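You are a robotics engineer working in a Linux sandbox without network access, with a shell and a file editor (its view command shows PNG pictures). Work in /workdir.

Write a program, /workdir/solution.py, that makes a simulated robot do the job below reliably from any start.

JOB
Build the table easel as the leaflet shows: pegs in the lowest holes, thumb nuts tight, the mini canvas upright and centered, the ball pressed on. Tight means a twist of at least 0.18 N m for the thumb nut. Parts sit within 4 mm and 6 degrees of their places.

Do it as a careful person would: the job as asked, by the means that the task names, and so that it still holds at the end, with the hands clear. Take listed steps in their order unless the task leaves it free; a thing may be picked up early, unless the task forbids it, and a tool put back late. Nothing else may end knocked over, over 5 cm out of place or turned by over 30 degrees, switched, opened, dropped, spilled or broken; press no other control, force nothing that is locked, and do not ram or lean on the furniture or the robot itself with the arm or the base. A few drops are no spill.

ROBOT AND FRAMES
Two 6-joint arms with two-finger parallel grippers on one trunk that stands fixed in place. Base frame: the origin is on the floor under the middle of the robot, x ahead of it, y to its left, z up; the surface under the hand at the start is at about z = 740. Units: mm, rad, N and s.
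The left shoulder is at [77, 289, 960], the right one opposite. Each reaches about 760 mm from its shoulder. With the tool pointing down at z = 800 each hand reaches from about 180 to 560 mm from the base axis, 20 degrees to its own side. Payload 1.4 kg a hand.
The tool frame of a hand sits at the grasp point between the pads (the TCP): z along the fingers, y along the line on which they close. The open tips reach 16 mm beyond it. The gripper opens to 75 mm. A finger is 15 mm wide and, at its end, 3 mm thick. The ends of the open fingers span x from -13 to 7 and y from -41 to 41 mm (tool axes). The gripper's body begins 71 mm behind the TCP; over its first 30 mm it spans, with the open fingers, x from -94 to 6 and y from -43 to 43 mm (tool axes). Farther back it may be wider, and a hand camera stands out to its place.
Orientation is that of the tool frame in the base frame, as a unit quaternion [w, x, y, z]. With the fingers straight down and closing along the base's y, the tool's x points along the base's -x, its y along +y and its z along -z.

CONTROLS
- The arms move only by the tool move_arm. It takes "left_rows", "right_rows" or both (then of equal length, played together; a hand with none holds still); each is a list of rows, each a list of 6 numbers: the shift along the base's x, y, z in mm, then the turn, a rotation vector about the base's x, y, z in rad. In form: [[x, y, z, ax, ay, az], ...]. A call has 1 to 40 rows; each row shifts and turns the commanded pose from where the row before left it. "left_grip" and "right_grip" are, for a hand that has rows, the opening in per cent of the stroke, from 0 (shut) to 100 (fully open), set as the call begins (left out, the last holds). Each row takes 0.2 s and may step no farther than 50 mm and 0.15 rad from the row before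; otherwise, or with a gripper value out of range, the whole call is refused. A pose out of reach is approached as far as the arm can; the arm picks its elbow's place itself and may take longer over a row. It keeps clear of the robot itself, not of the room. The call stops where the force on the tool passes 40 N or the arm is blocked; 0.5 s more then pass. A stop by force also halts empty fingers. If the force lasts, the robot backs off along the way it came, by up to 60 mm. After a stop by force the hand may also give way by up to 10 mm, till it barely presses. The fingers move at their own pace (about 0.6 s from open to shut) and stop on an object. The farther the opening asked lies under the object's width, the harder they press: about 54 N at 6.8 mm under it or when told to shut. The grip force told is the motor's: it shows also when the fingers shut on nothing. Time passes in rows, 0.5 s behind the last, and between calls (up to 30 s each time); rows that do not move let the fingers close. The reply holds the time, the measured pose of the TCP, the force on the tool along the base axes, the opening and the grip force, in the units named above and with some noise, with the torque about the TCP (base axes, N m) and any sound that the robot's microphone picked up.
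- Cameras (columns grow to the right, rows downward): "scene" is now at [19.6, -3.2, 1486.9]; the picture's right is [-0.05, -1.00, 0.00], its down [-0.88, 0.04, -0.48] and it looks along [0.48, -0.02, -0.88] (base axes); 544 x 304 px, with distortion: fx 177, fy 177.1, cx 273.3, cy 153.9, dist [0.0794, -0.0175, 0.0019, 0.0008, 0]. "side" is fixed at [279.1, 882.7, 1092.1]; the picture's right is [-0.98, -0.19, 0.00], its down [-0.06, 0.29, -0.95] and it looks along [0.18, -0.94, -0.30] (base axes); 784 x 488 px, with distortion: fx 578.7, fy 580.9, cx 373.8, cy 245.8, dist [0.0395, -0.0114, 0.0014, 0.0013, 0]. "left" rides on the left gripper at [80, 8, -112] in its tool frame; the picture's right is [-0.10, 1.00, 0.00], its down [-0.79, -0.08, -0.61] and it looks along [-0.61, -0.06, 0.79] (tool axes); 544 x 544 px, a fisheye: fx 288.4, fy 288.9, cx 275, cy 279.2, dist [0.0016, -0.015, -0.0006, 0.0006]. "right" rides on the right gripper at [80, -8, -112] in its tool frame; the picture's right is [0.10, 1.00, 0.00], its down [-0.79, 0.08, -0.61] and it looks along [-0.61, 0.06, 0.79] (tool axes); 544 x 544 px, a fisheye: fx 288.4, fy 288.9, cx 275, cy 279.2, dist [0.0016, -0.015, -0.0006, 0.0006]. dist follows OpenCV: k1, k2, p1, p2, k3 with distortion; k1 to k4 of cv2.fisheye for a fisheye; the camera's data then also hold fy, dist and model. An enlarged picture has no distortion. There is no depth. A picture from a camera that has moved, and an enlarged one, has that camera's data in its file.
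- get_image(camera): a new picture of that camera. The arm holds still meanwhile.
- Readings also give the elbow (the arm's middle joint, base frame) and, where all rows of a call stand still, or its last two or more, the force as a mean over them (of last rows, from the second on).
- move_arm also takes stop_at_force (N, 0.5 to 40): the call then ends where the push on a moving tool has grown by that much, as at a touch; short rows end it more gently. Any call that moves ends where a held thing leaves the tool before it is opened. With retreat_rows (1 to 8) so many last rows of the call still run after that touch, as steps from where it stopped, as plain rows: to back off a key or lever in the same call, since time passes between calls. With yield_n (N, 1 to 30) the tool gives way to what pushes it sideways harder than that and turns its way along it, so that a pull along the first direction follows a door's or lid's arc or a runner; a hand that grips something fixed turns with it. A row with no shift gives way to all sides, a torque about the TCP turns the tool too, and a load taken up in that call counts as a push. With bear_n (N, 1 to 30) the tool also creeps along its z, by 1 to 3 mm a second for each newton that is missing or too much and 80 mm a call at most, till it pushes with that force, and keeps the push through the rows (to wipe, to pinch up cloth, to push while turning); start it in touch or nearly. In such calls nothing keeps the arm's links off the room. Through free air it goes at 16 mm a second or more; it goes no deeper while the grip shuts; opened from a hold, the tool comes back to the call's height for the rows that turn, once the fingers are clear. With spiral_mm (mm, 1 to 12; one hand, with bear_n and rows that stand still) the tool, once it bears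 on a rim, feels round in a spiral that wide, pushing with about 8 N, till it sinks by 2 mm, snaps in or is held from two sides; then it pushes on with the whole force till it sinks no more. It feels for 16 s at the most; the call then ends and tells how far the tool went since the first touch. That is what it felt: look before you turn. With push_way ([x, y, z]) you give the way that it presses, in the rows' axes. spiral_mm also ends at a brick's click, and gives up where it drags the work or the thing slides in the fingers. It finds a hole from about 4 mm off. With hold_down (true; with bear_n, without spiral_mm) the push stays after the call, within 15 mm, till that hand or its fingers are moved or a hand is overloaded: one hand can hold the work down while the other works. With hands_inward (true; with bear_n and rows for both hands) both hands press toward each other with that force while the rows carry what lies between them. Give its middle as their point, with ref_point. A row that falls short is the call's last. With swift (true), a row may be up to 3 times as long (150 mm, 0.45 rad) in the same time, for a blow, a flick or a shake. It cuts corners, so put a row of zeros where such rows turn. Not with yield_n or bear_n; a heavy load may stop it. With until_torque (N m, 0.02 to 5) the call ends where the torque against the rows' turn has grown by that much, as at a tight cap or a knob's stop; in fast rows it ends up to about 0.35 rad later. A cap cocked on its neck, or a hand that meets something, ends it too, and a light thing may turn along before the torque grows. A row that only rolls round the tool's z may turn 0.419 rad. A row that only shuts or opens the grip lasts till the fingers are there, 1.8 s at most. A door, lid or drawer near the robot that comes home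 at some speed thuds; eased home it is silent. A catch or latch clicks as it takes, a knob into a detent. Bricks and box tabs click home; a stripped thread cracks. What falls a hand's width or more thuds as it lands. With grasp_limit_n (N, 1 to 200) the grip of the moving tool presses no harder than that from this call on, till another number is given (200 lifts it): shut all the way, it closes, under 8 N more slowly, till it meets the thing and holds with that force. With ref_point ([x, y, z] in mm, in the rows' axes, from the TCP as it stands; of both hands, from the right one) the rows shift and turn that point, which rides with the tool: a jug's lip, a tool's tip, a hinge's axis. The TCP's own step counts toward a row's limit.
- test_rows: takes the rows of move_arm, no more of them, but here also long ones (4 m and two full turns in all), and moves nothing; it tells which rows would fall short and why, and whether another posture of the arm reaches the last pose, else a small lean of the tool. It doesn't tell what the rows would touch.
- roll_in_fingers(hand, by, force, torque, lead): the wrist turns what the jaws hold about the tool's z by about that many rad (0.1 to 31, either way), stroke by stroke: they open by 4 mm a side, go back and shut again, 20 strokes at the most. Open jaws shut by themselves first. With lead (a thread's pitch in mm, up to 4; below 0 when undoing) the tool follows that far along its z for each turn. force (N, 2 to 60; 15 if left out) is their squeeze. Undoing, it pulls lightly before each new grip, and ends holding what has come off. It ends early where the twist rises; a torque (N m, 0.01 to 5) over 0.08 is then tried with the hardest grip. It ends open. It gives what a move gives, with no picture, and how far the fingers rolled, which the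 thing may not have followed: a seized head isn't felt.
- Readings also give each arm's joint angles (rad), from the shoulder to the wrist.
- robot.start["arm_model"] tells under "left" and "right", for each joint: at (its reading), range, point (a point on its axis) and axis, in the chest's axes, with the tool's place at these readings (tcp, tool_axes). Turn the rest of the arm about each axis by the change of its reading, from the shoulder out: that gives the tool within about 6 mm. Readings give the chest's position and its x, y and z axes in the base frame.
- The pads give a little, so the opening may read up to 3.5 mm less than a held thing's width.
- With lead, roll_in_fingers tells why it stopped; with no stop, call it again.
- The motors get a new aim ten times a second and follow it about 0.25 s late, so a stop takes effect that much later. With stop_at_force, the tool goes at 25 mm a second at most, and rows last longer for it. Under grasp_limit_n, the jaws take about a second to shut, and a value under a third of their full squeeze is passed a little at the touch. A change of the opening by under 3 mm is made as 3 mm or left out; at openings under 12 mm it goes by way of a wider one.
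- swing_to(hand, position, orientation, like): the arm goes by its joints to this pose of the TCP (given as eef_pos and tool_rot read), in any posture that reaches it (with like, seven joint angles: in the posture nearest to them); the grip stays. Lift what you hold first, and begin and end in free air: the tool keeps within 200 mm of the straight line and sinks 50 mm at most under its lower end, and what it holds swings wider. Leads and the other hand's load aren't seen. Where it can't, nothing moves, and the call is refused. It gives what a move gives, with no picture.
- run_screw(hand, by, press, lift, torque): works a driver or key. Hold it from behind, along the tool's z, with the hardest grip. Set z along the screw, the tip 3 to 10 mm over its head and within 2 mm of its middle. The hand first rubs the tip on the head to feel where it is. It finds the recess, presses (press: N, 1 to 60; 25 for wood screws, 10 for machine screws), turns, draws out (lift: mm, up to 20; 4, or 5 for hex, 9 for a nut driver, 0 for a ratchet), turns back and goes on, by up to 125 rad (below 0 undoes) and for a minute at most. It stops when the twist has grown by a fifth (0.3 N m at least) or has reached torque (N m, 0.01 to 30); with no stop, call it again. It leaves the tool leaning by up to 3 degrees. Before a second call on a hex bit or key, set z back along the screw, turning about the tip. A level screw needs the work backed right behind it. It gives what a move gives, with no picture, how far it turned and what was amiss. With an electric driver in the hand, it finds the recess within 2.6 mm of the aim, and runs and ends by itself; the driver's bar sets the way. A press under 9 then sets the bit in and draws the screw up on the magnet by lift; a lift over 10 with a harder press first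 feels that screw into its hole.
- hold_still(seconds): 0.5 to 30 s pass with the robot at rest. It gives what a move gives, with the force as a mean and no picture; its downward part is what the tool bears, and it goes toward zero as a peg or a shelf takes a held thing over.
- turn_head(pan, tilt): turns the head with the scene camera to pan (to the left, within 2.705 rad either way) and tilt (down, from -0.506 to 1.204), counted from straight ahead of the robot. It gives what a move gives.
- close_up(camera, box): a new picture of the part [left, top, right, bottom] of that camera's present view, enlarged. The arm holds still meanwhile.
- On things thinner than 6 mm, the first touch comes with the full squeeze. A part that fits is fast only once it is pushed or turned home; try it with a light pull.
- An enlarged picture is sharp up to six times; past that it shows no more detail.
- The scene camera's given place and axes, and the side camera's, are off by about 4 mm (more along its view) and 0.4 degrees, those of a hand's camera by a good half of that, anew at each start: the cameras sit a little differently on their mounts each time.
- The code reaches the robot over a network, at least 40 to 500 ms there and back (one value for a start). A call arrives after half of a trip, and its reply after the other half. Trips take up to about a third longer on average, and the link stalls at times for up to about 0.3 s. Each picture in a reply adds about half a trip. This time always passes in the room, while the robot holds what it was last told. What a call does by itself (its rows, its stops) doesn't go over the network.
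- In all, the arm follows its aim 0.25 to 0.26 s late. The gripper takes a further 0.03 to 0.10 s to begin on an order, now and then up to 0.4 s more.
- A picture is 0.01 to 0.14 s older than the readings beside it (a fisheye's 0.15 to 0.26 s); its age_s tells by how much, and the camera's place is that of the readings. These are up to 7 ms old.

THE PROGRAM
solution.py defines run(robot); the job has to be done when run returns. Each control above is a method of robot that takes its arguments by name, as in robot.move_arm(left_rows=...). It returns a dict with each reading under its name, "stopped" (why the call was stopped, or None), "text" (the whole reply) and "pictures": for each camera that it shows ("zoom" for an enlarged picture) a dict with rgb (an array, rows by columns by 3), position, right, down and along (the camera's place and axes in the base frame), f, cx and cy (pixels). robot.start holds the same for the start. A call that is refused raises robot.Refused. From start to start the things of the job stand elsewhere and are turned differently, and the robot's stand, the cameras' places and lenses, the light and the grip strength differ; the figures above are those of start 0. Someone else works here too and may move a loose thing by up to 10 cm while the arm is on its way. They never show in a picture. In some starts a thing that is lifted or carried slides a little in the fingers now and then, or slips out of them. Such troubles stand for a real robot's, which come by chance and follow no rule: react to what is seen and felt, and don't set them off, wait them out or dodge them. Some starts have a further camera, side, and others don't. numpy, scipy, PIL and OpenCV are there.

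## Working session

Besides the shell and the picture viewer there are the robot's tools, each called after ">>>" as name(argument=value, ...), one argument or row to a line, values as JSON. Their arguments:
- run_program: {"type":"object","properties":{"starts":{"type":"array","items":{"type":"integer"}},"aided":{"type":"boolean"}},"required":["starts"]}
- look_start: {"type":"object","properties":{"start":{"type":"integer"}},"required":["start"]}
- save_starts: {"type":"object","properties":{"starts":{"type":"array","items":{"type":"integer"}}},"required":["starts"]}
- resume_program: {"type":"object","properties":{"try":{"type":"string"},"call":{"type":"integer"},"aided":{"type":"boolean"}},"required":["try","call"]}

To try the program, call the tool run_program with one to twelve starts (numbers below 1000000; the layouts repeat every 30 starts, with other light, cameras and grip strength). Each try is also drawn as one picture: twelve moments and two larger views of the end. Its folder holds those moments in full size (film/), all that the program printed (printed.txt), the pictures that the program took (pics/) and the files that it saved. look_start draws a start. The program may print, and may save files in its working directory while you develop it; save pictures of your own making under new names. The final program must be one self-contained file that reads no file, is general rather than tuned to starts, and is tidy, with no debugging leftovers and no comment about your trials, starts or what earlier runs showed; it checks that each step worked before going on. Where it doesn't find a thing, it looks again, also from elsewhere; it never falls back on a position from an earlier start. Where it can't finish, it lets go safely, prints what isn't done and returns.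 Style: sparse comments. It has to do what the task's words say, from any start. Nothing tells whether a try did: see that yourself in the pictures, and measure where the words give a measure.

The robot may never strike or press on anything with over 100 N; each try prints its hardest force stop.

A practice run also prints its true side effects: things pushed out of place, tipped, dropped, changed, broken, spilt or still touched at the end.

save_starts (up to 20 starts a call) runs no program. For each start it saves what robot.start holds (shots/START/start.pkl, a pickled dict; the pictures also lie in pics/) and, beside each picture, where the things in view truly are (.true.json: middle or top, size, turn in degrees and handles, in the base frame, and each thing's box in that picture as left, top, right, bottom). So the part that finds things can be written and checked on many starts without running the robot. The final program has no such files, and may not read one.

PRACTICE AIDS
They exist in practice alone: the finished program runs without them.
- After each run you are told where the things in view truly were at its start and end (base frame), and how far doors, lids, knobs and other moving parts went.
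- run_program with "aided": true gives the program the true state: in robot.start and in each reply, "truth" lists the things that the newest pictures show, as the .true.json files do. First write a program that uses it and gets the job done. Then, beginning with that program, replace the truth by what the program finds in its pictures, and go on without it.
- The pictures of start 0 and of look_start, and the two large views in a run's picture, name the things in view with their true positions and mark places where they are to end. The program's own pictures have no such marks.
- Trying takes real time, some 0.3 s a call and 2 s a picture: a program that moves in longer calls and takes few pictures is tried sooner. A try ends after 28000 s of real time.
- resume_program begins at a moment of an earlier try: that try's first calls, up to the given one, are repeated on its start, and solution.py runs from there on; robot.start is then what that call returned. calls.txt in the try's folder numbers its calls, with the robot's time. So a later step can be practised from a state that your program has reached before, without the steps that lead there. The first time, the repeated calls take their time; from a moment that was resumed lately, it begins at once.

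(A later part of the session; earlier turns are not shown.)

```bash
cd /workdir && cat src/j_bench.py src/j_survey.py src/k_handle.py
```

```text
# ---------------------------------------------------------------- the workbench as the robot knows it

class Trouble(Exception):
    pass


def lying_play(T, across, angle):
    """Play of a thing that can only slide and spin on the table."""
    return np.kron(np.eye(2), T[:3, :3].T)[:, [0, 1, 5]] * (across, across, angle * DEG)


def new_thing(kind, T, across=3.0, angle=2.0):
    thing = Node(T, shape=SHAPES[kind]).put(T, play=lying_play(T, across, angle))
    thing.kind, thing.doubted, thing.taken_from = kind, False, T
    return thing


def middle(thing):
    return apply(thing.world(), thing.shape.centre)


class Bench:
    def __init__(self, robot):
        self.robot, self.things, self.fixtures, self.reserved = robot, [], [], []
        self.edge = self.ends = self.head = self.tiles = self.overview_views = None
        self.arms = [Arm(robot, hand) for hand in SIDE]
        self.rng = np.random.default_rng(1)

    def of_kind(self, kind):
        return [t for t in self.things if t.kind == kind]

    def base(self):
        return self.of_kind("base")[0]

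    def other(self, arm):
        return self.arms[1 - self.arms.index(arm)]

    def space(self, arm, gap=None):
        load = None if arm.held is None else (arm.held.kind, arm.held.local())
        return Space(arm, self.other(arm), self.things + self.fixtures, arm.gap if gap is None else gap, load)

    def go(self, arm, q, gap=None, margins=(25, 12, 5)):
        space = self.space(arm, None if gap is None else max(gap, arm.gap))
        for margin in margins:
            corners = space.route(q, margin)
            if corners:
                arm.follow(corners, gap)
                if arm.stopped:
                    raise Trouble(f"the {arm.hand} arm was stopped: {arm.stopped}")
                return
        raise Trouble(f"no free way for the {arm.hand} arm")

    def park(self, arm):
        if np.abs(arm.q - PARKED - arm.offset).max() > 0.1:
            self.go(arm, PARKED + arm.offset)

    def hands(self):
        return [part for arm in self.arms for part in (arm.fingers, arm.body)]

    def fit(self, arm, views, targets, reach, rounds=3):
        return Fit(views, targets, self.things + self.hands(), reach, rounds)

    def in_sight(self, view, things):
        seen = apply(inv(view.node.world()), [middle(t) for t in things])
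        return [t for t, p in zip(things, seen) if p[2] > 0.62 * norm(p) and norm(p) < 550]

    def aim_camera(self, arm):
        fit = Fit([arm.full_view], [arm.fingers], reach=4)
        if fit.quality(arm.fingers) > 0.5:
            fit.keep(arm.lens)
        arm.lens.loosen()

    def viewpoints(self, arm, point, count, near, far, rise=1.0):
        """Random joint angles from which the hand's camera sees the point."""
        rng = self.rng
        away = np.c_[rng.normal(size=(count, 2)), np.full(count, rise)]
        away /= norm(away, axis=1, keepdims=True)
        angles = np.c_[np.arctan2(-away[:, 1], -away[:, 0]), np.arccos(-away[:, 2]), rng.uniform(0, 7, count)]
        aside = np.c_[-rng.uniform(0.25, 0.6, count), rng.uniform(-0.4, 0.4, count)]
        C = np.tile(np.eye(4), (count, 1, 1))
        C[:, :3, :3] = (Rotation.from_euler("ZYZ", angles) * Rotation.from_euler("XY", aside)).as_matrix()
        C[:, :3, 3] = point + away * rng.uniform(near, far, (count, 1))
        q, room = arm.joints(C @ inv(arm.lens.T))
        return q[room > 0.15]

    def calibrate(self, arm):
        """Learns the arm's errors by looking at the larger parts from the most telling postures."""
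        base = self.of_kind("base")[0]
        marks = [t for t in self.things if t.kind in ("base", "ledge", "rail", "mast", "upright")]
        good = 0
        for _ in range(20):
            mark = base if good < 5 else min(marks, key=lambda t: self.rng.uniform(0, 250) - SIDE[arm.hand] * middle(t)[1])
            q = self.viewpoints(arm, middle(mark), 500, 220, 380)[:60]
            q = q[self.space(arm).gaps(q) >= FAR] if len(q) else q
            if not len(q):
                continue
            J = arm.slopes(q) / (np.sqrt(np.diag(SCATTER)))[:, None]
            gain = np.linalg.slogdet(np.eye(6) + J @ arm.cov @ np.swapaxes(J, 1, 2))[1]
            self.go(arm, q[np.argmax(gain - 0.6 * np.abs(q - arm.q).max(1))], margins=(FAR - 1, 30))
            view = arm.snap()
            doubt = 4 * math.sqrt(np.trace(arm.tool.play[:3] @ arm.tool.play[:3].T)) + 3
            self.fit(arm, [view], [mark], min(45, 1.5 * doubt), 2)
            seen = self.in_sight(view, self.things)
            fit = self.fit(arm, [view], seen, 7)
            log("calibrate", arm.hand, mark.kind, round(doubt, 1), [(t.kind, round(float(fit.quality(t)), 2)) for t in seen],
                arm.tool.play @ arm.tool.x / MM_DEG)
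            if fit.quality(mark) > 0.6:
                for t in seen:
                    if t.x.size and fit.quality(t) > 0.6:
                        fit.keep(t)
                arm.learn(fit)
                good += 1
            for t in seen:
                t.x[:] = 0
            if good == 8:
                return
        if good < 3:
            raise Trouble(f"the {arm.hand} hand's camera can't make out the parts")


# ---------------------------------------------------------------- keeping track of where things are

CUBE = np.array([(x, y, z) for x in (-1, 1) for y in (-1, 1) for z in (-1, 1)], float)
STAND = SHAPES["holder"].hulls + [hull + (0, 0, 6) for hull in SHAPES["canvas"].hulls]


class Surveyor(Bench):
    def overview(self):
        for arm in self.arms:
            self.park(arm)
        if self.head is None:
            self.robot.turn_head(pan=0, tilt=1.07)
            whole = View(self.robot.get_image(camera="scene")["pictures"]["scene"])
            uv = whole.project([(x, y, TABLE) for x in (170, 900) for y in (-560, 740)])
            low, half = np.maximum(uv.min(0), 4), (np.minimum(uv.max(0), (whole.w - 5, whole.h - 5)) - uv.min(0)) / 2
            self.tiles = [[int(v) for v in np.r_[low + half * k - 4, low + half * k + half + 4]]
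                          for k in ((0, 0), (0, 1), (1, 0), (1, 1))]
            self.head = Node(whole.T)
        self.overview_views = [View(self.robot.close_up(camera="scene", box=box)["pictures"]["zoom"]) for box in self.tiles]
        for view in self.overview_views:
            view.node = self.head
        return Plot(self.overview_views)

    def mask_room(self, plot, beyond=0):
        plot.unknown |= ((GROUND[..., 0] < self.edge - beyond) | (GROUND[..., 1] < self.ends[0])
                         | (GROUND[..., 1] > self.ends[1]))
        for body in self.fixtures + self.hands():
            plot.cover(body, 0)
        plot.unknown |= plot.outline(PLATFORM.shape.hulls[:1], np.eye(4))
        for arm in self.arms:
            balls = limb_balls(arm, *arm.links(arm.q[None])[:2])[0]
            plot.unknown |= plot.outline([c + 0.7 * r * CUBE for c, r in zip(balls, LIMB_RADII) if c[2] + r < plot.eye[2]],
                                         np.eye(4))

    def first_survey(self):
        plot = self.overview()
        self.edge, *self.ends = plot.table_limits()
        self.mask_room(plot)
        found = plot.matches(STAND, shift(z=TABLE), plot.tinted[BLUE] | plot.tinted[BLACK] | plot.tinted[WHITE])
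        if not found or found[0][0] < 0.5:
            raise Trouble("the canvas and its holder can't be found")
        T = found[0][1]
        facing = np.sign((plot.eye - T[:3, 3]) @ T[:3, 1])
        face = plot.outline([np.array([(x, 9 * facing, z) for x in (-80, 80) for z in (45, 140)])], T)
        painted = (plot.tinted[BLUE] | plot.tinted[BLACK])[face].mean() > 0.4
        T = T @ turn(EZ, math.pi * (painted == (facing > 0)))
        self.things = [new_thing("holder", T, 5, 2), new_thing("canvas", T @ shift(z=6), 5, 2)]
        Fit(plot.views, self.things, [], 10)
        for thing in self.things:
            thing.put(thing.local(), play=lying_play(T, 4, 1.5))
            plot.cover(thing, 4)
        self.fixtures = [body for body in [plot.leaflet()] if body]
        self.mask_room(plot)
        self.find_missing(plot)

    def missing(self):
        return [kind for kind, n in KIT.items() for _ in range(n - len(self.of_kind(kind)))]

    def find_missing(self, plot):
        for kind in self.missing():
            thing = plot.find(kind, self.things + self.hands())
            log("found", kind, thing and middle(thing))
            if thing:
                self.things.append(thing)
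                plot.cover(thing)

    def align_head(self):
        """Brings the first survey into line with what the hands have seen since."""
        self.head.loosen([5, 5, 6, 0.6, 0.6, 0.6])
        for reach in (16, 5):
            fit = Fit(self.overview_views, self.things, [], reach, 2)
        log("head", self.head.play @ self.head.x / MM_DEG, [round(fit.quality(t), 2) for t in self.things])
        for node in fit.nodes:
            fit.keep(node)
        self.head.loosen()

    def confirm(self, plot, group):
        """Checks that a thing, with what hangs on it, is where it was thought to be or hidden from view."""
        thing = group[0]
        if np.mean([plot.share(t, plot.unknown) for t in group]) > 0.6:
            return not thing.doubted
        for t in group[1:]:
            t.loosen()
        thing.put(thing.local(), play=lying_play(thing.local(), 4, 400 / thing.shape.radius))
        for reach in (10, 4):
            fit = Fit(plot.views, group, self.things + self.hands(), reach, 2)
        tinted = plot.share(thing, plot.tinted[thing.shape.tint] | plot.tinted[BLACK] | plot.unknown)
        log("confirm", thing.kind, round(fit.quality(thing), 2), round(tinted, 2))
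        good = fit.quality(thing) > (0.8 if thing.doubted else 0.62) and (tinted > 0.6 or len(group) > 1 or thing.kind == "canvas")
        thing.put(thing.local() if good else thing.T, play=lying_play(thing.T, 3, 1))
        return good

    def survey(self):
        """Looks over the table again and finds what has moved."""
        plot = self.overview()
        self.mask_room(plot)
        for thing in sorted((t for t in self.things if t.parent is None), key=lambda t: -t.shape.radius):
            group = [thing] + [t for t in self.things if t.parent is thing]
            if not self.confirm(plot, group):
                if len(group) > 1:
                    self.relocate(plot, group)
                elif thing.kind != "holder":
                    self.things.remove(thing)
                    continue
            thing.doubted = False
            for t in group:
                plot.cover(t)
        self.find_missing(plot)
        self.search()

    def relocate(self, plot, group):
        hulls = [apply(inv(group[0].world()) @ t.world(), hull) for t in group for hull in t.shape.hulls]
        patch = np.any([plot.tinted[t.shape.tint] for t in group], 0) | plot.tinted[BLUE] * (len(group) > 10)
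        found = plot.matches(hulls, shift(z=TABLE), patch)
        if found and found[0][0] > 0.5:
            group[0].put(found[0][1])
            self.confirm(plot, group)

    def search(self):
        """Looks with the hands into the places that the head can't see."""
        xs, ys = np.meshgrid(np.arange(self.edge - 30, 800, 22), np.arange(self.ends[0] + 10, self.ends[1], 22))
        ground = np.c_[xs.ravel(), ys.ravel(), np.full(xs.size, TABLE + 7)]
        bodies = self.things + self.fixtures + [PLATFORM]
        ground = ground[np.min([b.shape.distance(apply(inv(b.world()), ground)) for b in self.fixtures + [PLATFORM]], 0) > 0]
        need = np.where(in_view(self.head.world(), ground, bodies + self.hands(), 0), 0.02, 1.0)
        for _ in range(8):
            if not set(self.missing()) - {"block"}:
                return
            options = []
            for arm in self.arms:
                aims = ground[self.rng.choice(len(ground), 12, p=need / need.sum())]
                q = np.vstack([self.viewpoints(arm, aim, 120, 260, 420, 1.5)[:6] for aim in aims])
                for qi in q[self.space(arm).gaps(q) > 35] if len(q) else []:
                    C = arm.links(qi)[2] @ arm.lens.T
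                    seen = in_view(C, ground, bodies + [Node(C @ inv(arm.lens.T), shape=arm.fingers.shape)], 0.7)
                    seen &= norm(ground - C[:3, 3], axis=1) < 480
                    options.append((need @ seen, arm, qi, seen))
            _, arm, q, seen = max(options, key=lambda o: o[0])
            self.go(arm, q)
            view = arm.snap()
            arm.tool.loosen()
            plot = Plot([view])
            self.mask_room(plot, 40)
            for thing in self.things:
                plot.cover(thing, 4)
            self.find_missing(plot)
            need[seen] *= 0.05
            self.park(arm)


def in_view(C, points, bodies, cone):
    own = apply(inv(C), points)
    depth = norm(own, axis=1)
    return (first_hit(bodies, C, own / depth[:, None])[0] > depth - 2) & (own[:, 2] > cone * depth)


# ---------------------------------------------------------------- taking and putting down

NEVER = 1e3
HOVER = 50.0


def strain(value, ample, least):
    """A cost that grows as a margin shrinks from ample to least."""
    return np.where(value < least, NEVER, 4 * (np.maximum(0, ample - value) / (ample - least)) ** 2)


class Plan:
    def __init__(self, cost, arm, coming, shut, width, goal):
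        self.cost, self.arm, self.coming, self.shut, self.width, self.goal = cost, arm, coming, shut, width, goal
        self.gap = min(75.0, width + 15)


class Handler(Surveyor):
    def reach_cost(self, arm, T):
        """The cost of runs of tool poses (last axis but two) for the arm's joints."""
        q, room = arm.joints(T)
        jump = np.abs(np.diff(q, axis=-2)).max((-1, -2)) > 0.9
        return strain(room.min(-1), 0.25, 0.03) + NEVER * jump

    def room_cost(self, arm, T, gaps, bodies):
        """The cost of runs of tool poses for what they pass close to."""
        cost = np.zeros(len(T))
        for gap in np.unique(gaps):
            runs = T[gaps == gap]
            flat = runs.reshape(-1, 4, 4)
            clear = np.minimum(hand_gaps(flat, gap, bodies + [PLATFORM], 5),
                               Space(arm, None, bodies, gap).limbs(arm.joints(flat)[0]) + 4)
            cost[gaps == gap] = strain(clear.reshape(len(runs), -1).min(1), 7, 1)
        return cost

    def approach(self, T):
        """Tool poses on the way down to grips T."""
        away = -0.6 * T[..., :3, 2] + 0.4 * EZ
        return np.stack([moved(T, away * s) for s in (0, 20, HOVER)], -3)

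    def pick_costs(self, arm, thing, T, coming, width, cost, most=120):
        runs = self.approach(T @ coming)
        cost = cost + self.reach_cost(arm, runs)
        order = np.argsort(cost)
        best, rest = order[:most][cost[order[:most]] < NEVER], order[most:]
        cost[rest] = NEVER
        stand_in = Node(T, shape=thing.shape)
        bodies = [t for t in self.things if t is not thing] + self.fixtures
        cost[best] += self.room_cost(arm, runs[best], np.minimum(75, width[best] + 15), bodies)
        own = hand_gaps(runs[best, 0], 75, [stand_in], NEVER) if thing.kind != "base" else np.full(len(best), FAR)
        cost[best] += strain(own, 4, 0)
        return cost

    def spots(self, thing, T=None, count=500):
        """Free places on the table, with the part lying as it does now or as at T."""
        T, rng = thing.world() if T is None else T, self.rng
        T = moved(T, -apply(T, thing.shape.centre) * (1, 1, 0))
        spots = np.array([shift(rng.uniform(self.edge + 40, 560), rng.uniform(-380, 450)) @ turn(EZ, rng.uniform(0, 7))
                          @ T for _ in range(count)])
        covered = apply(spots, CLOUDS[thing.kind][::4])
        border = np.minimum(covered[..., 0].min(1) - self.edge, covered[..., 1].min(1) - self.ends[0])
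        spots = spots[border > (70 if thing.kind in ("peg", "ball") else 15)]
        bodies = [t for t in self.things if t is not thing] + self.fixtures + self.reserved
        clear = part_gaps(thing.kind, spots, bodies, table=False)
        return spots[clear > 14], strain(clear[clear > 14], FAR, 14) / 2

    def look_at(self, arm, thing, reach, either_way=False):
        """Finds a lying part exactly; with either_way it may also lie end for end."""
        T, centre = thing.world(), middle(thing)
        view = arm.snap(centre + (thing.shape.radius + reach + 8) * OCTAHEDRON)
        rivals = [T, shift(*centre) @ turn(EZ, math.pi) @ shift(*-centre) @ T][:1 + either_way]
        likeness = []
        for rival in rivals + [None]:
            if rival is None:
                best = int(np.argmax(likeness))
                if best == len(rivals) - 1:
                    break
            arm.loosen()
            start = rivals[best] if rival is None else rival
            thing.put(start, play=lying_play(start, reach / 3, reach * 15 / thing.shape.radius + 1))
            self.fit(arm, [view], [thing], reach, 2)
            fit = self.fit(arm, [view], [thing], 4, 2)
            likeness.append(fit.likeness(thing) + 0.02 * (rival is T))
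        log("look", thing.kind, round(fit.quality(thing), 2), np.round(likeness, 2), thing.play @ thing.x / MM_DEG, arm.tool.play @ arm.tool.x / MM_DEG)
        if fit.quality(thing) < 0.55:
            show(fit, [view])
            thing.put(T).doubted = True
            raise Trouble(f"the {thing.kind} isn't where it was")
        fit.keep(thing)
        arm.learn(fit)
        if best:
            raise Trouble(f"the {thing.kind} lies the other way round")

    def check_hold(self, arm):
        """Finds how the part sits in the fingers."""
        thing = arm.held
        if arm.gap > 2:
            view = arm.snap(apply(arm.T, (10, 0, 10) + min(thing.shape.radius + 25, 110) * OCTAHEDRON))
            arm.tool.loosen()
            for slip in (2, 7, 16):
                self.hold(arm, thing, inv(thing.T), slip)
                self.fit(arm, [view], [thing], 3 * slip, 2)
                fit = self.fit(arm, [view], [thing], 3, 2)
                log("hold", thing.kind, round(fit.quality(thing), 2), thing.play @ thing.x / MM_DEG, arm.gap)
                if fit.quality(thing) > 0.72 - 0.012 * slip:
                    fit.keep(thing)
                    return
            show(fit, [view])
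            thing.x[:] = 0
        raise Trouble(f"the {thing.kind} isn't in the fingers as it should be")

    def hold(self, arm, thing, shut, slip=2.0):
        """Hangs the part on the tool; the pads leave it little play across themselves."""
        spread = (slip, 0.4, slip, 1.2, 1.5 * slip, 1.2) * MM_DEG
        thing.put(inv(shut), arm.tool).loosen(np.kron(np.eye(2), shut[:3, :3]) * spread, apply(shut, (0, 0, PAD)))
        arm.held = thing

    def pick(self, thing, plan):
        arm = plan.arm
        self.park(self.other(arm))
        self.go(arm, arm.joints(self.approach(thing.world() @ plan.coming)[-1])[0], plan.gap)
        self.look_at(arm, thing, 14, thing.kind in ("mast", "upright", "ledge", "clamp", "peg"))
        arm.slide(self.approach(thing.world() @ plan.coming)[1], trust=0.4)
        self.look_at(arm, thing, 5)
        arm.slide(thing.world() @ plan.coming, 6, stop_at_force=14)
        log("at grip", gap_between(thing.world() @ plan.coming, arm.T) / MM_DEG, arm.stopped, arm.force)
        arm.set_gap(0)
        log("shut", arm.gap, plan.width, arm.force)
        if abs(arm.gap + 1 - plan.width) > 3.5:
            arm.set_gap(plan.gap)
            raise Trouble(f"the fingers missed the {thing.kind}")
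        thing.taken_from = thing.world()
        self.hold(arm, thing, plan.shut)
        arm.slide(moved(arm.T, (38 if thing.kind == "canvas" else 22) * EZ), 8)
        self.check_hold(arm)

    def withdraw(self, arm, ways=()):
        """Backs the hand out in a straight line, as far as it takes to have room."""
        space, steps, best = self.space(arm), np.arange(0, 161, 8.0), (-NEVER, None)
        for way in (*ways, -arm.T[:3, 2], EZ, unit(EZ - arm.T[:3, 2])):
            run = np.array([moved(arm.T, way * s) for s in steps])
            q, room = arm.joints(run)
            clear = space.gaps(q)
            fine = np.cumprod((room > 0.02) & (clear > min(2, clear[0] - 1))).astype(bool)
            merit = np.where(fine, np.minimum(clear, 22) - steps / 40 + np.minimum(steps, 32) / 8, -NEVER)
            best = max(best, (merit.max(), run[merit.argmax()]), key=lambda b: b[0])
        if best[1] is not None:
            arm.slide(best[1], 8)

    def let_go(self, arm, parent=None):
        """Takes the strain off the arm, and opens in two steps so that nothing is sent rolling."""
        thing, T, width = arm.held, arm.held.world(), arm.gap
        arm.slide(arm.T, rest=0, trust=0)
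        for more in (5, 13):
            arm.set_gap(min(75, width + more))
        arm.held = None
        return thing.put(T if parent is None else inv(parent.world()) @ T, parent)

    def put_down(self, arm, T):
        thing = arm.held
        self.go(arm, arm.joints(moved(T, 25 * EZ) @ inv(thing.local()))[0])
        self.check_hold(arm)
        arm.slide(moved(T, 6 * EZ) @ inv(thing.local()), rest=0, trust=0.4)
        arm.slide(moved(T, -1 * EZ) @ inv(thing.local()), 3, stop_at_force=10, trust=0)
        log("put", arm.stopped, arm.force, gap_between(T, thing.world()) / MM_DEG)
        self.let_go(arm).put(T, play=lying_play(T, 3, 3))
        self.withdraw(arm)

    def transfer_plan(self, thing, spots, spot_costs, rough=True):
        """The best grip that takes a part from where it lies to one of the spots."""
        coming, shut, width, dislike = grips_for(thing, rough)
        bodies, plans = [t for t in self.things if t is not thing] + self.fixtures, []
        for arm in self.arms:
            runs = self.approach(spots[:, None] @ shut)
            there = self.reach_cost(arm, runs) + spot_costs[:, None]
            here = self.pick_costs(arm, thing, thing.world(), coming, width, dislike + there.min(0)) - there.min(0)
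            total = here + there
            s, g = np.unravel_index(np.argsort(total, axis=None)[:150], total.shape)
            s, g = s[total[s, g] < NEVER / 2], g[total[s, g] < NEVER / 2]
            cost = total[s, g] + self.room_cost(arm, runs[s, g], np.minimum(75, width[g] + 13), bodies)
            plans += [Plan(c, arm, coming[j], shut[j], width[j], spots[i]) for c, i, j in zip(cost, s, g) if c < NEVER]
        return min(plans, key=lambda p: p.cost, default=None)

    def seat_costs(self, arm, seat, thing, shut, width, beam):
        """For each grip, the cost of the best of the seat's poses, and that pose."""
        runs = beam @ seat.ways[None] @ shut[:, None, None]
        cost = self.reach_cost(arm, runs)
        g, p = np.nonzero(cost < NEVER)
        bodies = [t for t in self.things if t is not thing] + self.fixtures
        cost[g, p] += self.room_cost(arm, runs[g, p], np.minimum(75, width[g] + 10), bodies)
        return cost.min(1), seat.poses[cost.argmin(1)]
```

```bash
cd /workdir && cat src/l_mate.py src/l_nut.py
```

```text
# ---------------------------------------------------------------- putting parts together

class Fitter(Handler):
    def __init__(self, robot):
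        super().__init__(robot)
        self.seated, self.eye, self.site, self.at_seat = {}, None, None, None

    def beam(self):
        return self.base().world() @ BEAM

    def guide(self, seat):
        """The beam's frame as the parts that carry this seat hand it on."""
        def via(kind, side=0):
            host = next(s for s in self.seated if s.kind == kind and s.side == side)
            return self.seated[host].world() @ inv(host.poses[0])

        beam = self.beam()
        if seat.kind in ("peg", "nut"):
            return via("upright", seat.side)
        if seat.kind in ("ledge", "rail"):
            a, b = (apply(via("upright", i), (x, 0, 135)) for i, x in enumerate((-SOCKET_X, SOCKET_X)))
            up = unit((a + b) / 2 - beam[:3, 3])
            return frame((a + b) / 2 - 135 * up, up, np.cross(up, b - a))
        if seat.kind == "mast":
            return frame(beam[:3, 3], apply(via("rail"), (0, 0, 135)) - beam[:3, 3], beam[:3, 1])
        if seat.kind == "canvas":
            return moved(beam, apply(via("ledge"), seat.lead) - apply(beam, seat.lead))
        return beam if seat.kind == "upright" else via("mast")

    def tool_at(self, arm, seat, P, height, aside=np.zeros(3)):
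        return self.guide(seat) @ moved(P, seat.out * height + aside) @ inv(arm.held.local())

    def offset(self, thing, seat, P):
        """How far the part's leading point is from its seat, and the part's turn, in the beam's axes."""
        now = inv(self.guide(seat)) @ thing.world() @ inv(P)
        return np.r_[apply(now, seat.lead) - seat.lead, rotvec(now[:3, :3])]

    def loosen_easel(self, reach):
        """Frees the easel's parts for a fit, starting from poses that their joints allow."""
        base = self.base()
        base.put(base.local(), play=lying_play(base.local(), reach / 3, reach / 6))
        for seat, thing in self.seated.items():
            limit = 3 * np.array(seat.play) * MM_DEG + 1e-3
            d = np.clip(self.offset(thing, seat, seat.poses[0]), -limit, limit)
            d[:3] += seat.out * (max(-1, self.offset(thing, seat, seat.poses[0])[:3] @ seat.out) - d[:3] @ seat.out)
            T = self.guide(seat) @ pose(seat.lead + d[:3], rot(d[3:])) @ shift(*-seat.lead) @ seat.poses[0]
            thing.put(inv(base.world()) @ T, base).loosen(seat.play, apply(inv(seat.poses[0]), seat.lead))

    def post_eye(self, arm, seat, P, height):
        """Brings the other hand's camera to where it sees the joint across this hand's line of sight."""
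        eye, thing = self.other(arm), arm.held
        spot = apply(self.guide(seat), seat.lead + seat.out * height)
        tools = np.array([self.tool_at(arm, seat, P, h) for h in np.linspace(0, seat.travel + 20, 4)])
        at_work = self.tool_at(arm, seat, P, height + 4)
        stand_ins = [Node(T @ thing.local(), shape=thing.shape) for T in (*tools, at_work)]
        others = [t for t in self.things if t is not thing]
        space = Space(eye, arm, others + stand_ins + self.fixtures, eye.gap, other_q=arm.joints(tools)[0])
        q = self.viewpoints(eye, spot, 4000, 190, 330, 0.5)
        C = eye.links(q)[2] @ eye.lens.T
        rays, own = spot - C[:, :3, 3], unit(spot - (at_work @ arm.lens.T)[:3, 3])
        far = norm(rays, axis=1)
        merit = norm(np.cross(rays, own), axis=1) / far - far / 600 - 0.05 * np.abs(q - eye.q).max(1, initial=0)
        order = np.argsort(-merit)[:400]
        order = order[space.gaps(q[order]) > 28][:60] if len(q) else order
        groups = [[stand_ins[-1]], [self.base(), *self.seated.values()]]
        kinds = [[thing.kind], [t.kind for t in groups[1]]]
        marks = [np.vstack([apply(t.world(), CLOUDS[k]) for t, k in zip(*g)]) for g in zip(groups, kinds)]
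        span = thing.shape.radius if seat.kind in ("ledge", "rail") else 0
        marks = [m[np.argsort(np.maximum(norm(m - spot, axis=1), span * self.rng.uniform(size=len(m))))[:50]] for m in marks]
        hand = [Node(at_work, shape=s) for s in (arm.fingers.shape, HAND_BODY)]
        limbs = limb_balls(arm, *arm.links(arm.joints(at_work[None])[0])[:2])[0]
        for i in order:
            own_fingers = Node(C[i] @ inv(eye.lens.T), shape=eye.fingers.shape)
            shares = [seen_share(C[i], m, others + [stand_ins[-1], own_fingers] + hand, limbs) for m in marks]
            merit[i] += 4 * min(0.4, *shares) + sum(shares) / 2
        for i in sorted(order, key=lambda i: -merit[i])[:4]:
            corners = self.space(eye).route(q[i], 22, 150)
            if corners:
                eye.follow(corners)
                log("eye", len(q), len(order), round(merit[i], 2), round(far[i]), rays[i] / far[i], own)
                self.eye = eye
                return

    def watch(self, arm, seat, thing, height, reach=4.0, arms=None):
        """Measures the part against the easel with both hands' cameras."""
        spot = apply(self.guide(seat), seat.lead + seat.out * height)
        span = 115 if seat.kind in ("ledge", "rail", "canvas") else 62
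        arms = arms or [a for a in (arm, self.eye) if a]
        views = [a.snap(np.vstack([spot + span * OCTAHEDRON, middle(thing) + 20 * OCTAHEDRON])) for a in arms]
        self.loosen_easel(reach)
        if thing is arm.held:
            self.hold(arm, thing, inv(thing.local()), reach / 6)
        targets = list(dict.fromkeys([thing, self.base(), *self.seated.values()]))
        fit = self.fit(arm, views, targets, reach)
        good = fit.quality(thing) > 0.4 and max(fit.quality(t) for t in targets if t is not thing) > 0.5
        log("   watch", seat.kind, [(t.kind, round(float(fit.quality(t)), 2)) for t in targets], [a.tool.play @ a.tool.x / MM_DEG for a in arms])
        show(fit, views)
        if good:
            for t in targets:
                fit.keep(t)
            for a in arms:
                a.learn(fit, False)
        for node in fit.nodes:
            node.x[:] = 0
        return good

    def sight(self, arm, seat, P, height, reach=5.0, aside=0):
        """How far the held part is beside its way in, and how far out from its seat."""
        if not (self.watch(arm, seat, arm.held, height, reach) or self.watch(arm, seat, arm.held, height, 3 * reach)):
            raise Trouble(f"the {arm.held.kind} can't be made out at the easel")
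        d = self.offset(arm.held, seat, P)
        log(" sight", d / MM_DEG, "at", height, arm.force)
        out = d[:3] @ seat.out
        swing = SOCKET_X * abs(d[5]) if seat.kind in ("ledge", "rail") else 0
        return norm(d[:3] - out * seat.out - aside) + swing, out

    def thread(self, arm, seat, P, mouth):
        """Gets the held part's leading end into a mouth; the run-up takes the slack out of the joints."""
        aside, way = np.zeros(3), self.guide(seat)[:3, :3] @ seat.out
        for attempt in range(8):
            for height in (12, 8, 4.5):
                arm.slide(self.tool_at(arm, seat, P, mouth + height, aside), 5, 1, trust=0.6)
            for height in (3, 2.2, 1.5):
                if self.sight(arm, seat, P, mouth, 5, aside)[0] < seat.capture * (1.2 - height / 5):
                    break
                arm.slide(self.tool_at(arm, seat, P, mouth + height, aside), 5, 1, trust=0.6)
            for bite in (4, 5.5):
                arm.slide(self.tool_at(arm, seat, P, mouth - bite, aside), 3, 1, trust=0.5, pushing=way)
                if self.sight(arm, seat, P, mouth, 7)[1] < mouth - 2:
                    return
            log("MISS")
            arm.slide(self.tool_at(arm, seat, P, mouth + 17), 5, 0, trust=0)
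            aside = np.cross(seat.out, self.rng.normal(size=3)) * 0.15 * attempt
        raise Trouble(f"the {arm.held.kind} doesn't go in")

    def send_home(self, arm, seat, P):
        for beyond in (1.5, 4, 7):
            arm.slide(self.tool_at(arm, seat, P, -beyond), 4, trust=0)
            if self.sight(arm, seat, P, 8, 7)[1] < 1.3:
                return True
        return False

    def find_seated(self, arm, seat):
        """How a part that has been put in lies from its seat."""
        thing = self.seated[seat]
        if not (self.watch(arm, seat, thing, 10, 6) or self.watch(arm, seat, thing, 10, 16)):
            raise Trouble(f"the {thing.kind} isn't to be seen in its place")
        d = self.offset(thing, seat, seat.poses[0])
        log(" seated", d / MM_DEG)
        return d

    def release(self, arm, seat, P):
        thing = arm.held
        self.let_go(arm, self.base())
        thing.put(thing.local() @ inv(P) @ seat.poses[0], self.base())
        self.seated[seat] = thing

    def grip_table(self, seat, thing, rough):
        """The part's grips, and for each arm what they cost at the seat, with the pose to seat it in."""
        coming, shut, width, dislike = grips_for(thing, rough)
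        firm, which = np.unique(np.c_[shut.reshape(-1, 16), width].round(4), axis=0, return_inverse=True)
        which = which.ravel()
        for arm in self.arms:
            cost, goals = self.seat_costs(arm, seat, thing, firm[:, :16].reshape(-1, 4, 4), firm[:, 16], self.beam())
            yield arm, coming, shut, width, cost[which] + dislike, goals[which]

    def direct_plan(self, seat, thing):
        plans = []
        for arm, coming, shut, width, cost, goals in self.grip_table(seat, thing, seat.kind == "canvas"):
            cost = self.pick_costs(arm, thing, thing.world(), coming, width, cost)
            i = cost.argmin()
            plans.append(Plan(cost[i], arm, coming[i], shut[i], width[i], goals[i]))
        return min(plans, key=lambda p: p.cost)

    def staged_plan(self, seat, thing):
        """Moves the part to a spot from which it can be seated."""
        spots, crowding = self.spots(thing)
        onward = np.full(len(spots), NEVER)
        for arm, coming, shut, width, cost, _ in self.grip_table(seat, thing, False):
            g = np.argsort(cost)[:30]
            total = cost[g] + self.reach_cost(arm, self.approach(spots[:, None] @ coming[g]))
            s = np.argsort(total.min(1))[:120]
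            best = g[total[s].argmin(1)]
            bodies = [t for t in self.things if t is not thing] + self.fixtures
            room = self.room_cost(arm, self.approach(spots[s] @ coming[best]), np.minimum(75, width[best] + 15), bodies)
            onward[s] = np.minimum(onward[s], total[s].min(1) + room)
        good = np.argsort(onward + crowding)[:60]
        return self.transfer_plan(thing, spots[good], (onward + crowding)[good])

    def fetch(self, seat):
        """Takes a part for the seat in a grip that can seat it, laying it elsewhere first if need be."""
        for moves in range(4):
            loose = [t for t in self.of_kind(seat.kind) if t.parent is None]
            if not loose:
                raise Trouble(f"the {seat.kind} can't be found")
            plan, thing = min(((self.direct_plan(seat, t), t) for t in loose), key=lambda p: p[0].cost)
            log("DIRECT", seat.kind, plan.arm.hand, round(plan.cost, 2), plan.shut[:3].round(2).tolist())
            if plan.cost > 4 + 3 * moves and seat.kind != "canvas":
                staged = [(self.staged_plan(seat, t), t) for t in loose]
                first, part = min(staged, key=lambda p: p[0].cost if p[0] else NEVER)
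                log("STAGED", first and (first.arm.hand, round(first.cost, 2), first.goal[:3, 3]))
                if first and first.cost + 2 + 3 * moves < plan.cost:
                    self.pick(part, first)
                    self.put_down(first.arm, first.goal)
                    continue
            if plan.cost >= NEVER:
                break
            self.pick(thing, plan)
            return plan.arm
        raise Trouble(f"no grip gets the {seat.kind} to its place")


def seen_share(C, points, bodies, limbs):
    """The share of the points that a camera at C has in plain view."""
    own = apply(inv(C), points)
    depth = norm(own, axis=1)
    rays, balls = own / depth[:, None], apply(inv(C), limbs)
    along = np.clip(rays @ balls.T, 0, depth[:, None])
    hidden = (norm(rays[:, None] * along[..., None] - balls, axis=-1) < LIMB_RADII).any(1)
    return ((first_hit(bodies, C, rays)[0] > depth - 2) & ~hidden & (rays[:, 2] > 0.65)).mean()


# ---------------------------------------------------------------- the thumb nuts and the ball

NOTCH = 7.5 * DEG
KNOB_PITCHES = np.arange(-6, 7) * NOTCH
KNOB_GRIPS = np.array([frame((0, 0, 13), rot(EY * a) @ -EZ, EY) @ shift(z=-PAD) for a in KNOB_PITCHES])
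KNOB_GAP, TWIST = 37.0, 0.28


class Fastener(Fitter):
    def knob_frame(self, seat):
        return pose(self.seated[seat].world()[:3, 3], self.beam()[:3, :3])

    def stroke_plan(self, seat, wanted):
        """The arm, the grip and the angle of the longest stroke round a knob's axis, up to the notches wanted."""
        grips = np.array([turn(EZ, -a * NOTCH) for a in range(48)]) @ KNOB_GRIPS[:, None]
        T = self.knob_frame(seat) @ grips
        runs = np.stack([T, T @ shift(z=-30)], 2)
        bodies = [t for t in self.things if t is not self.seated[seat]] + self.fixtures
        plans = []
        for arm in self.arms:
            q, room = arm.joints(runs)
            ok = (room > (0.12, 0.05)).all(-1) & (np.abs(q - np.roll(q, 1, 1)).max((2, 3)) < 0.35)
            ok[ok] = self.room_cost(arm, runs[ok], np.full(ok.sum(), KNOB_GAP + 3), bodies) < 3
            notches = np.cumprod([np.roll(ok, -k, 1) for k in range(wanted + 1)], 0).sum(0) - 1
            merit = notches - 2 * np.abs(KNOB_PITCHES + 2 * NOTCH)[:, None] + np.clip(room[..., 0], 0, 0.5)
            best = np.unravel_index(merit.argmax(), merit.shape)
            plans.append((merit[best], arm, grips[best], notches[best] * NOTCH))
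        return max(plans, key=lambda p: p[0])[1:]

    def straddle(self, seat, wanted):
        """Sets open fingers round a knob that has been put on."""
        arm, grip, span = self.stroke_plan(seat, wanted)
        log("STROKE", arm.hand, span / DEG)
        if span < min(2, wanted - 1) * NOTCH:
            raise Trouble(f"no hand can work the {seat.kind}")
        self.park(self.other(arm))
        self.go(arm, arm.joints(self.knob_frame(seat) @ grip @ shift(z=-30))[0], KNOB_GAP + 3)
        for back in (12, 0):
            self.find_seated(arm, seat)
            arm.slide(self.knob_frame(seat) @ grip @ shift(z=-back), 6, trust=0.4)
        return arm, grip, span

    def wind(self, arm, seat, grip, angle, pace=NOTCH, **options):
        """Swings the hand round the stud to that angle from the start of its stroke."""
        W = self.knob_frame(seat) @ shift(z=-1)
        now = 1.5 - wrap(yaw_of(inv(W) @ arm.T @ inv(grip)) + 1.5)
        angles = np.linspace(now, angle, int(abs(angle - now) / pace) + 2)[1:]
        return arm.trace([W @ turn(EZ, -a) @ grip for a in angles], 1, 3, **options)

    def tighten(self, seat):
        """Runs the nut down in long strokes, then makes it tight in a slow one that stops at the twist."""
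        arm, grip, span = self.straddle(seat, 21)
        turned, unseen, snug = 0.0, 0.0, False
        while turned < 60:
            angle, pace, stop = (min(span, 26 * DEG), 1.5 * DEG, TWIST) if snug else (span, NOTCH, TWIST / 2)
            reply = self.wind(arm, seat, grip, angle, pace, gap=0, trust=0, until_torque=stop)
            twist = np.dot(reply[arm.hand + "_wrist_torque"], self.beam()[:3, 2])
            met, gripped = "torque" in (arm.stopped or ""), 21 < arm.gap < 28
            log("  stroke", snug, met, round(twist, 2), arm.gap, arm.force)
            if not gripped or arm.stopped and not met:
                raise Trouble("the fingers lost the nut")
            tight, snug = snug and (met or twist > TWIST + 0.04), met or twist > 0.2
            self.wind(arm, seat, grip, 0, gap=KNOB_GAP, trust=0.3)
            turned, unseen = turned + angle, unseen + angle
            if unseen > 7 or snug:
                unseen, height = 0.0, self.find_seated(arm, seat)[2]
                if tight and height < 2.2:
                    return self.withdraw(arm)
        raise Trouble("the nut doesn't get tight")

    def press(self, seat):
        """Pushes the ball till it snaps on, keeping the hand on the mast's line as the arm bends."""
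        arm = self.straddle(seat, 1)[0]
        for most in (18, 26, 33):
            arm.set_gap(0)
            T, way, depth, snapped = arm.T, self.guide(seat)[:3, 2], 0, False
            while 21 < arm.gap < 28 and depth < 50 and not (snapped or arm.stopped or arm.force @ way > most):
                depth += 2
                snapped = "snap" in arm.trace([moved(T, -way * depth)], trust=0.8, pushing=way)["text"]
                log("  press", depth, arm.force, snapped)
            if not arm.stopped:
                arm.trace(line(moved(T, -way * depth), moved(T, -way), 5), trust=0)
            arm.set_gap(KNOB_GAP)
            if snapped:
                return self.withdraw(arm)
            self.find_seated(arm, seat)
            arm.slide(T, 3, trust=1)
        raise Trouble("the ball doesn't snap on")
```

```bash
cd /workdir && cat src/m_site.py src/n_build.py; cat lastlog.sh
```

```text
# ---------------------------------------------------------------- choosing where the easel is built

STAGING = 2.0
YARD = Shape(GREY).box((-125, 125), (-107, 107), (0, 60)).done()


def built_before(seat, T):
    """Stand-ins for the easel on a base at T as it is when the seat's turn comes."""
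    return [Node(T, shape=SHAPES["base"])] + [Node(T @ BEAM @ s.poses[0], shape=SHAPES[s.kind])
                                              for s in SEATS[:SEATS.index(seat)]]


class Planner(Fastener):
    def menu(self, seat):
        """Runs of tool poses (base's axes) that seat a part clear of the easel, their openings, and costs by arm."""
        thing, on_table = self.of_kind(seat.kind)[-seat.side], shift(0, 0, TABLE)
        coming, shut, width, dislike = grips_for(thing, seat.kind == "canvas")
        taking = np.array([self.pick_costs(a, thing, thing.world(), coming, width, dislike) for a in self.arms])
        if seat.kind != "canvas":
            taking = np.minimum(taking, dislike + STAGING)
        runs = (BEAM @ seat.ways[None] @ shut[:, None, None]).reshape(-1, 4, 4, 4)
        grip = np.repeat(np.arange(len(shut)), len(seat.poses))
        _, first, which = np.unique(runs[:, 0].reshape(-1, 16).round(2) + 0.0, True, True, axis=0)
        cost = np.full((2, len(first)), NEVER)
        for row, values in zip(cost, taking):
            np.minimum.at(row, which.ravel(), values[grip])
        runs, gaps = runs[first], np.minimum(75, width[grip[first]] + 10)
        keep = np.flatnonzero((cost.min(0) < NEVER) & (runs[:, 0, 2, 2] < 0.3))
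        keep = keep[np.argsort(cost.min(0)[keep] + self.rng.uniform(0, 2, len(keep)))[:600]]
        for gap in np.unique(gaps[keep]):
            k = keep[gaps[keep] == gap]
            clear = hand_gaps((on_table @ runs[k]).reshape(-1, 4, 4), gap, built_before(seat, on_table), 5)
            cost[:, k] += strain(clear.reshape(-1, 4).min(1), 7, 1)
        keep = keep[cost.min(0)[keep] < NEVER][:220]
        return runs[keep], gaps[keep], cost[:, keep]

    def in_the_way(self, T):
        yard = [Node(T, shape=YARD)]
        return [t for t in self.things if t.kind != "base" and part_gaps(t.kind, t.world()[None], yard, False)[0] < 0]

    def sites(self):
        """Poses of the base from which every part can be seated, and their costs."""
        grid = [(x, y, a) for x in np.arange(self.edge + 100, 560, 20) for y in np.arange(-200, 241, 25)
                for a in np.arange(24) * 15 * DEG]
        T = np.array([shift(x, y, TABLE) @ turn(EZ, a) for x, y, a in grid] + [self.base().world()])
        T = T[apply(T, CLOUDS["base"])[..., 0].min(1) > self.edge + 3]
        fixed = [t for t in self.things if t.kind in ("holder", "block", "canvas")] + self.fixtures
        cost = strain(part_gaps("base", T, fixed, False), 40, 10)
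        for thing in self.things:
            if thing.kind in GRIPS and thing.kind not in ("base", "canvas"):
                own = apply(np.linalg.inv(T), apply(thing.world(), CLOUDS[thing.kind][::3]))
                cost += 1.2 * (np.abs(own[..., :2]) < YARD.high[:2]).all(2).any(1)
        menus = {seat: self.menu(seat) for seat in SEATS}
        for seat in sorted(SEATS, key=lambda s: len(menus[s][0])):
            T, cost = T[cost < NEVER], cost[cost < NEVER]
            runs, _, extra = menus[seat]
            ends = T[:, None, None] @ runs[:, ::3]
            cost += np.min([(self.reach_cost(a, ends) + e).min(1, initial=NEVER) for a, e in zip(self.arms, extra)], 0)
        best = np.argsort(cost)[:40]
        T, cost = T[best], cost[best]
        for i in np.flatnonzero(cost < NEVER):
            for seat, (runs, gaps, extra) in menus.items():
                free, hindered = [], []
                for arm, e in zip(self.arms, extra):
                    plain = self.reach_cost(arm, T[i] @ runs) + e
                    k = np.argsort(plain)[:12]
                    poses = (T[i] @ runs[k]).reshape(-1, 4, 4)
                    limbs = Space(arm, None, built_before(seat, T[i]) + fixed, 0).limbs(arm.joints(poses)[0]) + 4
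                    clear = np.minimum(limbs, hand_gaps(poses, gaps[k].max(), fixed + [PLATFORM], NEVER))
                    free.append(plain.min())
                    hindered.append((plain[k] + strain(clear.reshape(-1, 4).min(1), 20, 4)).min())
                cost[i] += min(hindered) - min(free)
        return T[cost < NEVER], cost[cost < NEVER]

    def carry(self, thing, plan):
        if plan is None:
            raise Trouble(f"the {thing.kind} can't be moved")
        self.pick(thing, plan)
        self.put_down(plan.arm, plan.goal)

    def clear_away(self, thing):
        spots, crowding = self.spots(thing)
        near = norm(apply(spots, [thing.shape.centre])[:, 0, :2] - self.site[:2, 3], axis=1)
        cost = crowding + np.maximum(0, 260 - near) / 50
        best = np.argsort(cost)[:60]
        self.carry(thing, self.transfer_plan(thing, spots[best], cost[best]))

    def make_site(self):
        """Clears the place chosen for the easel and sets the base down there."""
        base = self.base()
        if self.site is None:
            T, cost = self.sites()
            if not len(T):
                raise Trouble("there is no place to build the easel")
            self.site = T[np.argmin(cost - 1.5 * np.isclose(T, base.world()).all((1, 2)))]
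            self.reserved = [Node(self.site, shape=YARD)]
            log("SITE", self.site[:3, 3], yaw_of(self.site) / DEG, cost.min())
        for thing in self.in_the_way(self.site):
            if thing.kind in GRIPS and thing.kind != "canvas":
                self.clear_away(thing)
        for _ in range(4):
            d = gap_between(base.world(), self.site)
            if norm(d[:2]) < 14 and abs(d[5]) < 6 * DEG:
                return
            plan = self.transfer_plan(base, self.site[None], np.zeros(1))
            log("BASE", plan and (plan.arm.hand, plan.cost))
            if plan is None or plan.cost > 12:
                spots = np.array([moved(self.site @ turn(EZ, a * 20 * DEG), (x, y, 0)) for a in range(18)
                                  for x in (0, 40) for y in (-60, 0, 60)])
                spots = spots[apply(spots, CLOUDS["base"])[..., 0].min(1) > self.edge]
                cost = strain(part_gaps("base", spots, [t for t in self.things if t is not base], False), 25, 8)
                halfway = self.transfer_plan(base, spots, cost + np.abs(gap_between(spots, self.site)[:, 5]))
                log("HALFWAY", halfway and (halfway.arm.hand, halfway.cost))
                plan = halfway if plan is None or halfway and halfway.cost + 5 < plan.cost else plan
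            self.carry(base, plan)
            self.look_at(plan.arm, base, 10)
        raise Trouble("the base can't be brought to its place")


# ---------------------------------------------------------------- the job

class Builder(Planner):
    def prepare(self):
        for arm in self.arms:
            self.aim_camera(arm)
            arm.follow([PARKED])
        self.first_survey()
        if not self.of_kind("base"):
            raise Trouble("the base can't be found")
        self.base().loosen()
        for arm in self.arms:
            self.calibrate(arm)
            self.park(arm)
        self.align_head()
        self.search()

    def line_up(self, arm, seat):
        """Brings the held part before its seat and returns the pose to seat it in."""
        thing = arm.held
        for _ in range(3):
            cost, P = self.seat_costs(arm, seat, thing, inv(thing.local())[None], np.array([arm.gap]), self.guide(seat))
            log("line up", cost)
            if cost[0] >= NEVER:
                break
            before = thing.local()
            self.go(arm, arm.joints(self.tool_at(arm, seat, P[0], seat.travel + 18))[0])
            self.check_hold(arm)
            slid = gap_between(before, thing.local())
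            if norm(slid[:3]) + 100 * norm(slid[3:]) < 6:
                return P[0]
        raise Trouble(f"the {thing.kind} is held badly")

    def insert(self, seat):
        arm = self.fetch(seat)
        P = self.line_up(arm, seat)
        self.post_eye(arm, seat, P, seat.mouths[0])
        self.sight(arm, seat, P, seat.mouths[0], 8)
        save(f"{SEATS.index(seat)}h", self, P=P)
        self.at_seat = seat
        for mouth in seat.mouths:
            self.thread(arm, seat, P, mouth)
        if seat.kind in ("nut", "ball"):
            arm.slide(self.tool_at(arm, seat, P, 3 if seat.kind == "nut" else 0), 3, trust=0)
        else:
            log("HOME", self.send_home(arm, seat, P))
        self.release(arm, seat, P)
        self.withdraw(arm)
        self.at_seat = None
        self.find_seated(arm, seat)
        if self.eye:
            self.park(self.eye)
            self.eye = None

    def install(self, seat):
        if seat not in self.seated:
            self.insert(seat)
        if seat.kind == "nut":
            self.tighten(seat)
        if seat.kind == "ball":
            self.press(seat)

    def lay_down(self, arm):
        thing = arm.held
        spots, cost = self.spots(thing, thing.taken_from)
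        runs = self.approach(spots @ inv(thing.local()))
        cost = cost + self.reach_cost(arm, runs)
        best = np.argsort(cost)[:60]
        bodies = [t for t in self.things if t is not thing] + self.fixtures
        cost = cost[best] + self.room_cost(arm, runs[best], np.full(len(best), min(75, arm.gap + 13)), bodies)
        self.put_down(arm, spots[best[cost.argmin()]])

    def recover(self):
        """Frees the hands and takes stock."""
        ways = [self.guide(self.at_seat)[:3, :3] @ self.at_seat.out] if self.at_seat else []
        for arm in sorted(self.arms, key=lambda a: a.held is None):
            if arm.held and arm.gap < 2:
                self.things.remove(arm.held)
                arm.held = None
            if arm.held is None and arm.gap < KNOB_GAP - 2:
                arm.set_gap(KNOB_GAP)
            if arm.held and self.at_seat:
                out = self.offset(arm.held, self.at_seat, self.at_seat.poses[0])[:3] @ self.at_seat.out
                arm.slide(moved(arm.T, ways[0] * max(0, self.at_seat.travel + 10 - out)), 6)
            self.withdraw(arm, ways)
        self.eye = self.at_seat = None
        for arm in self.arms:
            if arm.held:
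                self.park(self.other(arm))
                self.lay_down(arm)
        self.survey()

    def persist(self, step, *args):
        for attempt in range(6):
            try:
                if attempt:
                    self.recover()
                return step(*args)
            except (Trouble, ValueError, self.robot.Refused) as trouble:
                log("TROUBLE", trouble, "" if isinstance(trouble, Trouble) else traceback.format_exc())
                save(f"t{self.robot.calls}", self)
                last = trouble
        raise last
#!/bin/bash
cd /workdir; d=${1:-$(ls -d runs/* | tail -1)}; echo $d; grep -v -e calibrate -e '^   try' -e '^  read' -e '^found' -e '^confirm' -e '^SAVED [0-9]*h' -e '^eye' -e '^put' -e '^   watch' -e '^look' -e '^hold' -e '^shut' -e '^at grip' $d/log.txt | awk '/shown/{s=$2;next}{print (s? "w" s:"") $0; s=""}' | cut -c1-220; tail -5 $d/printed.txt
```

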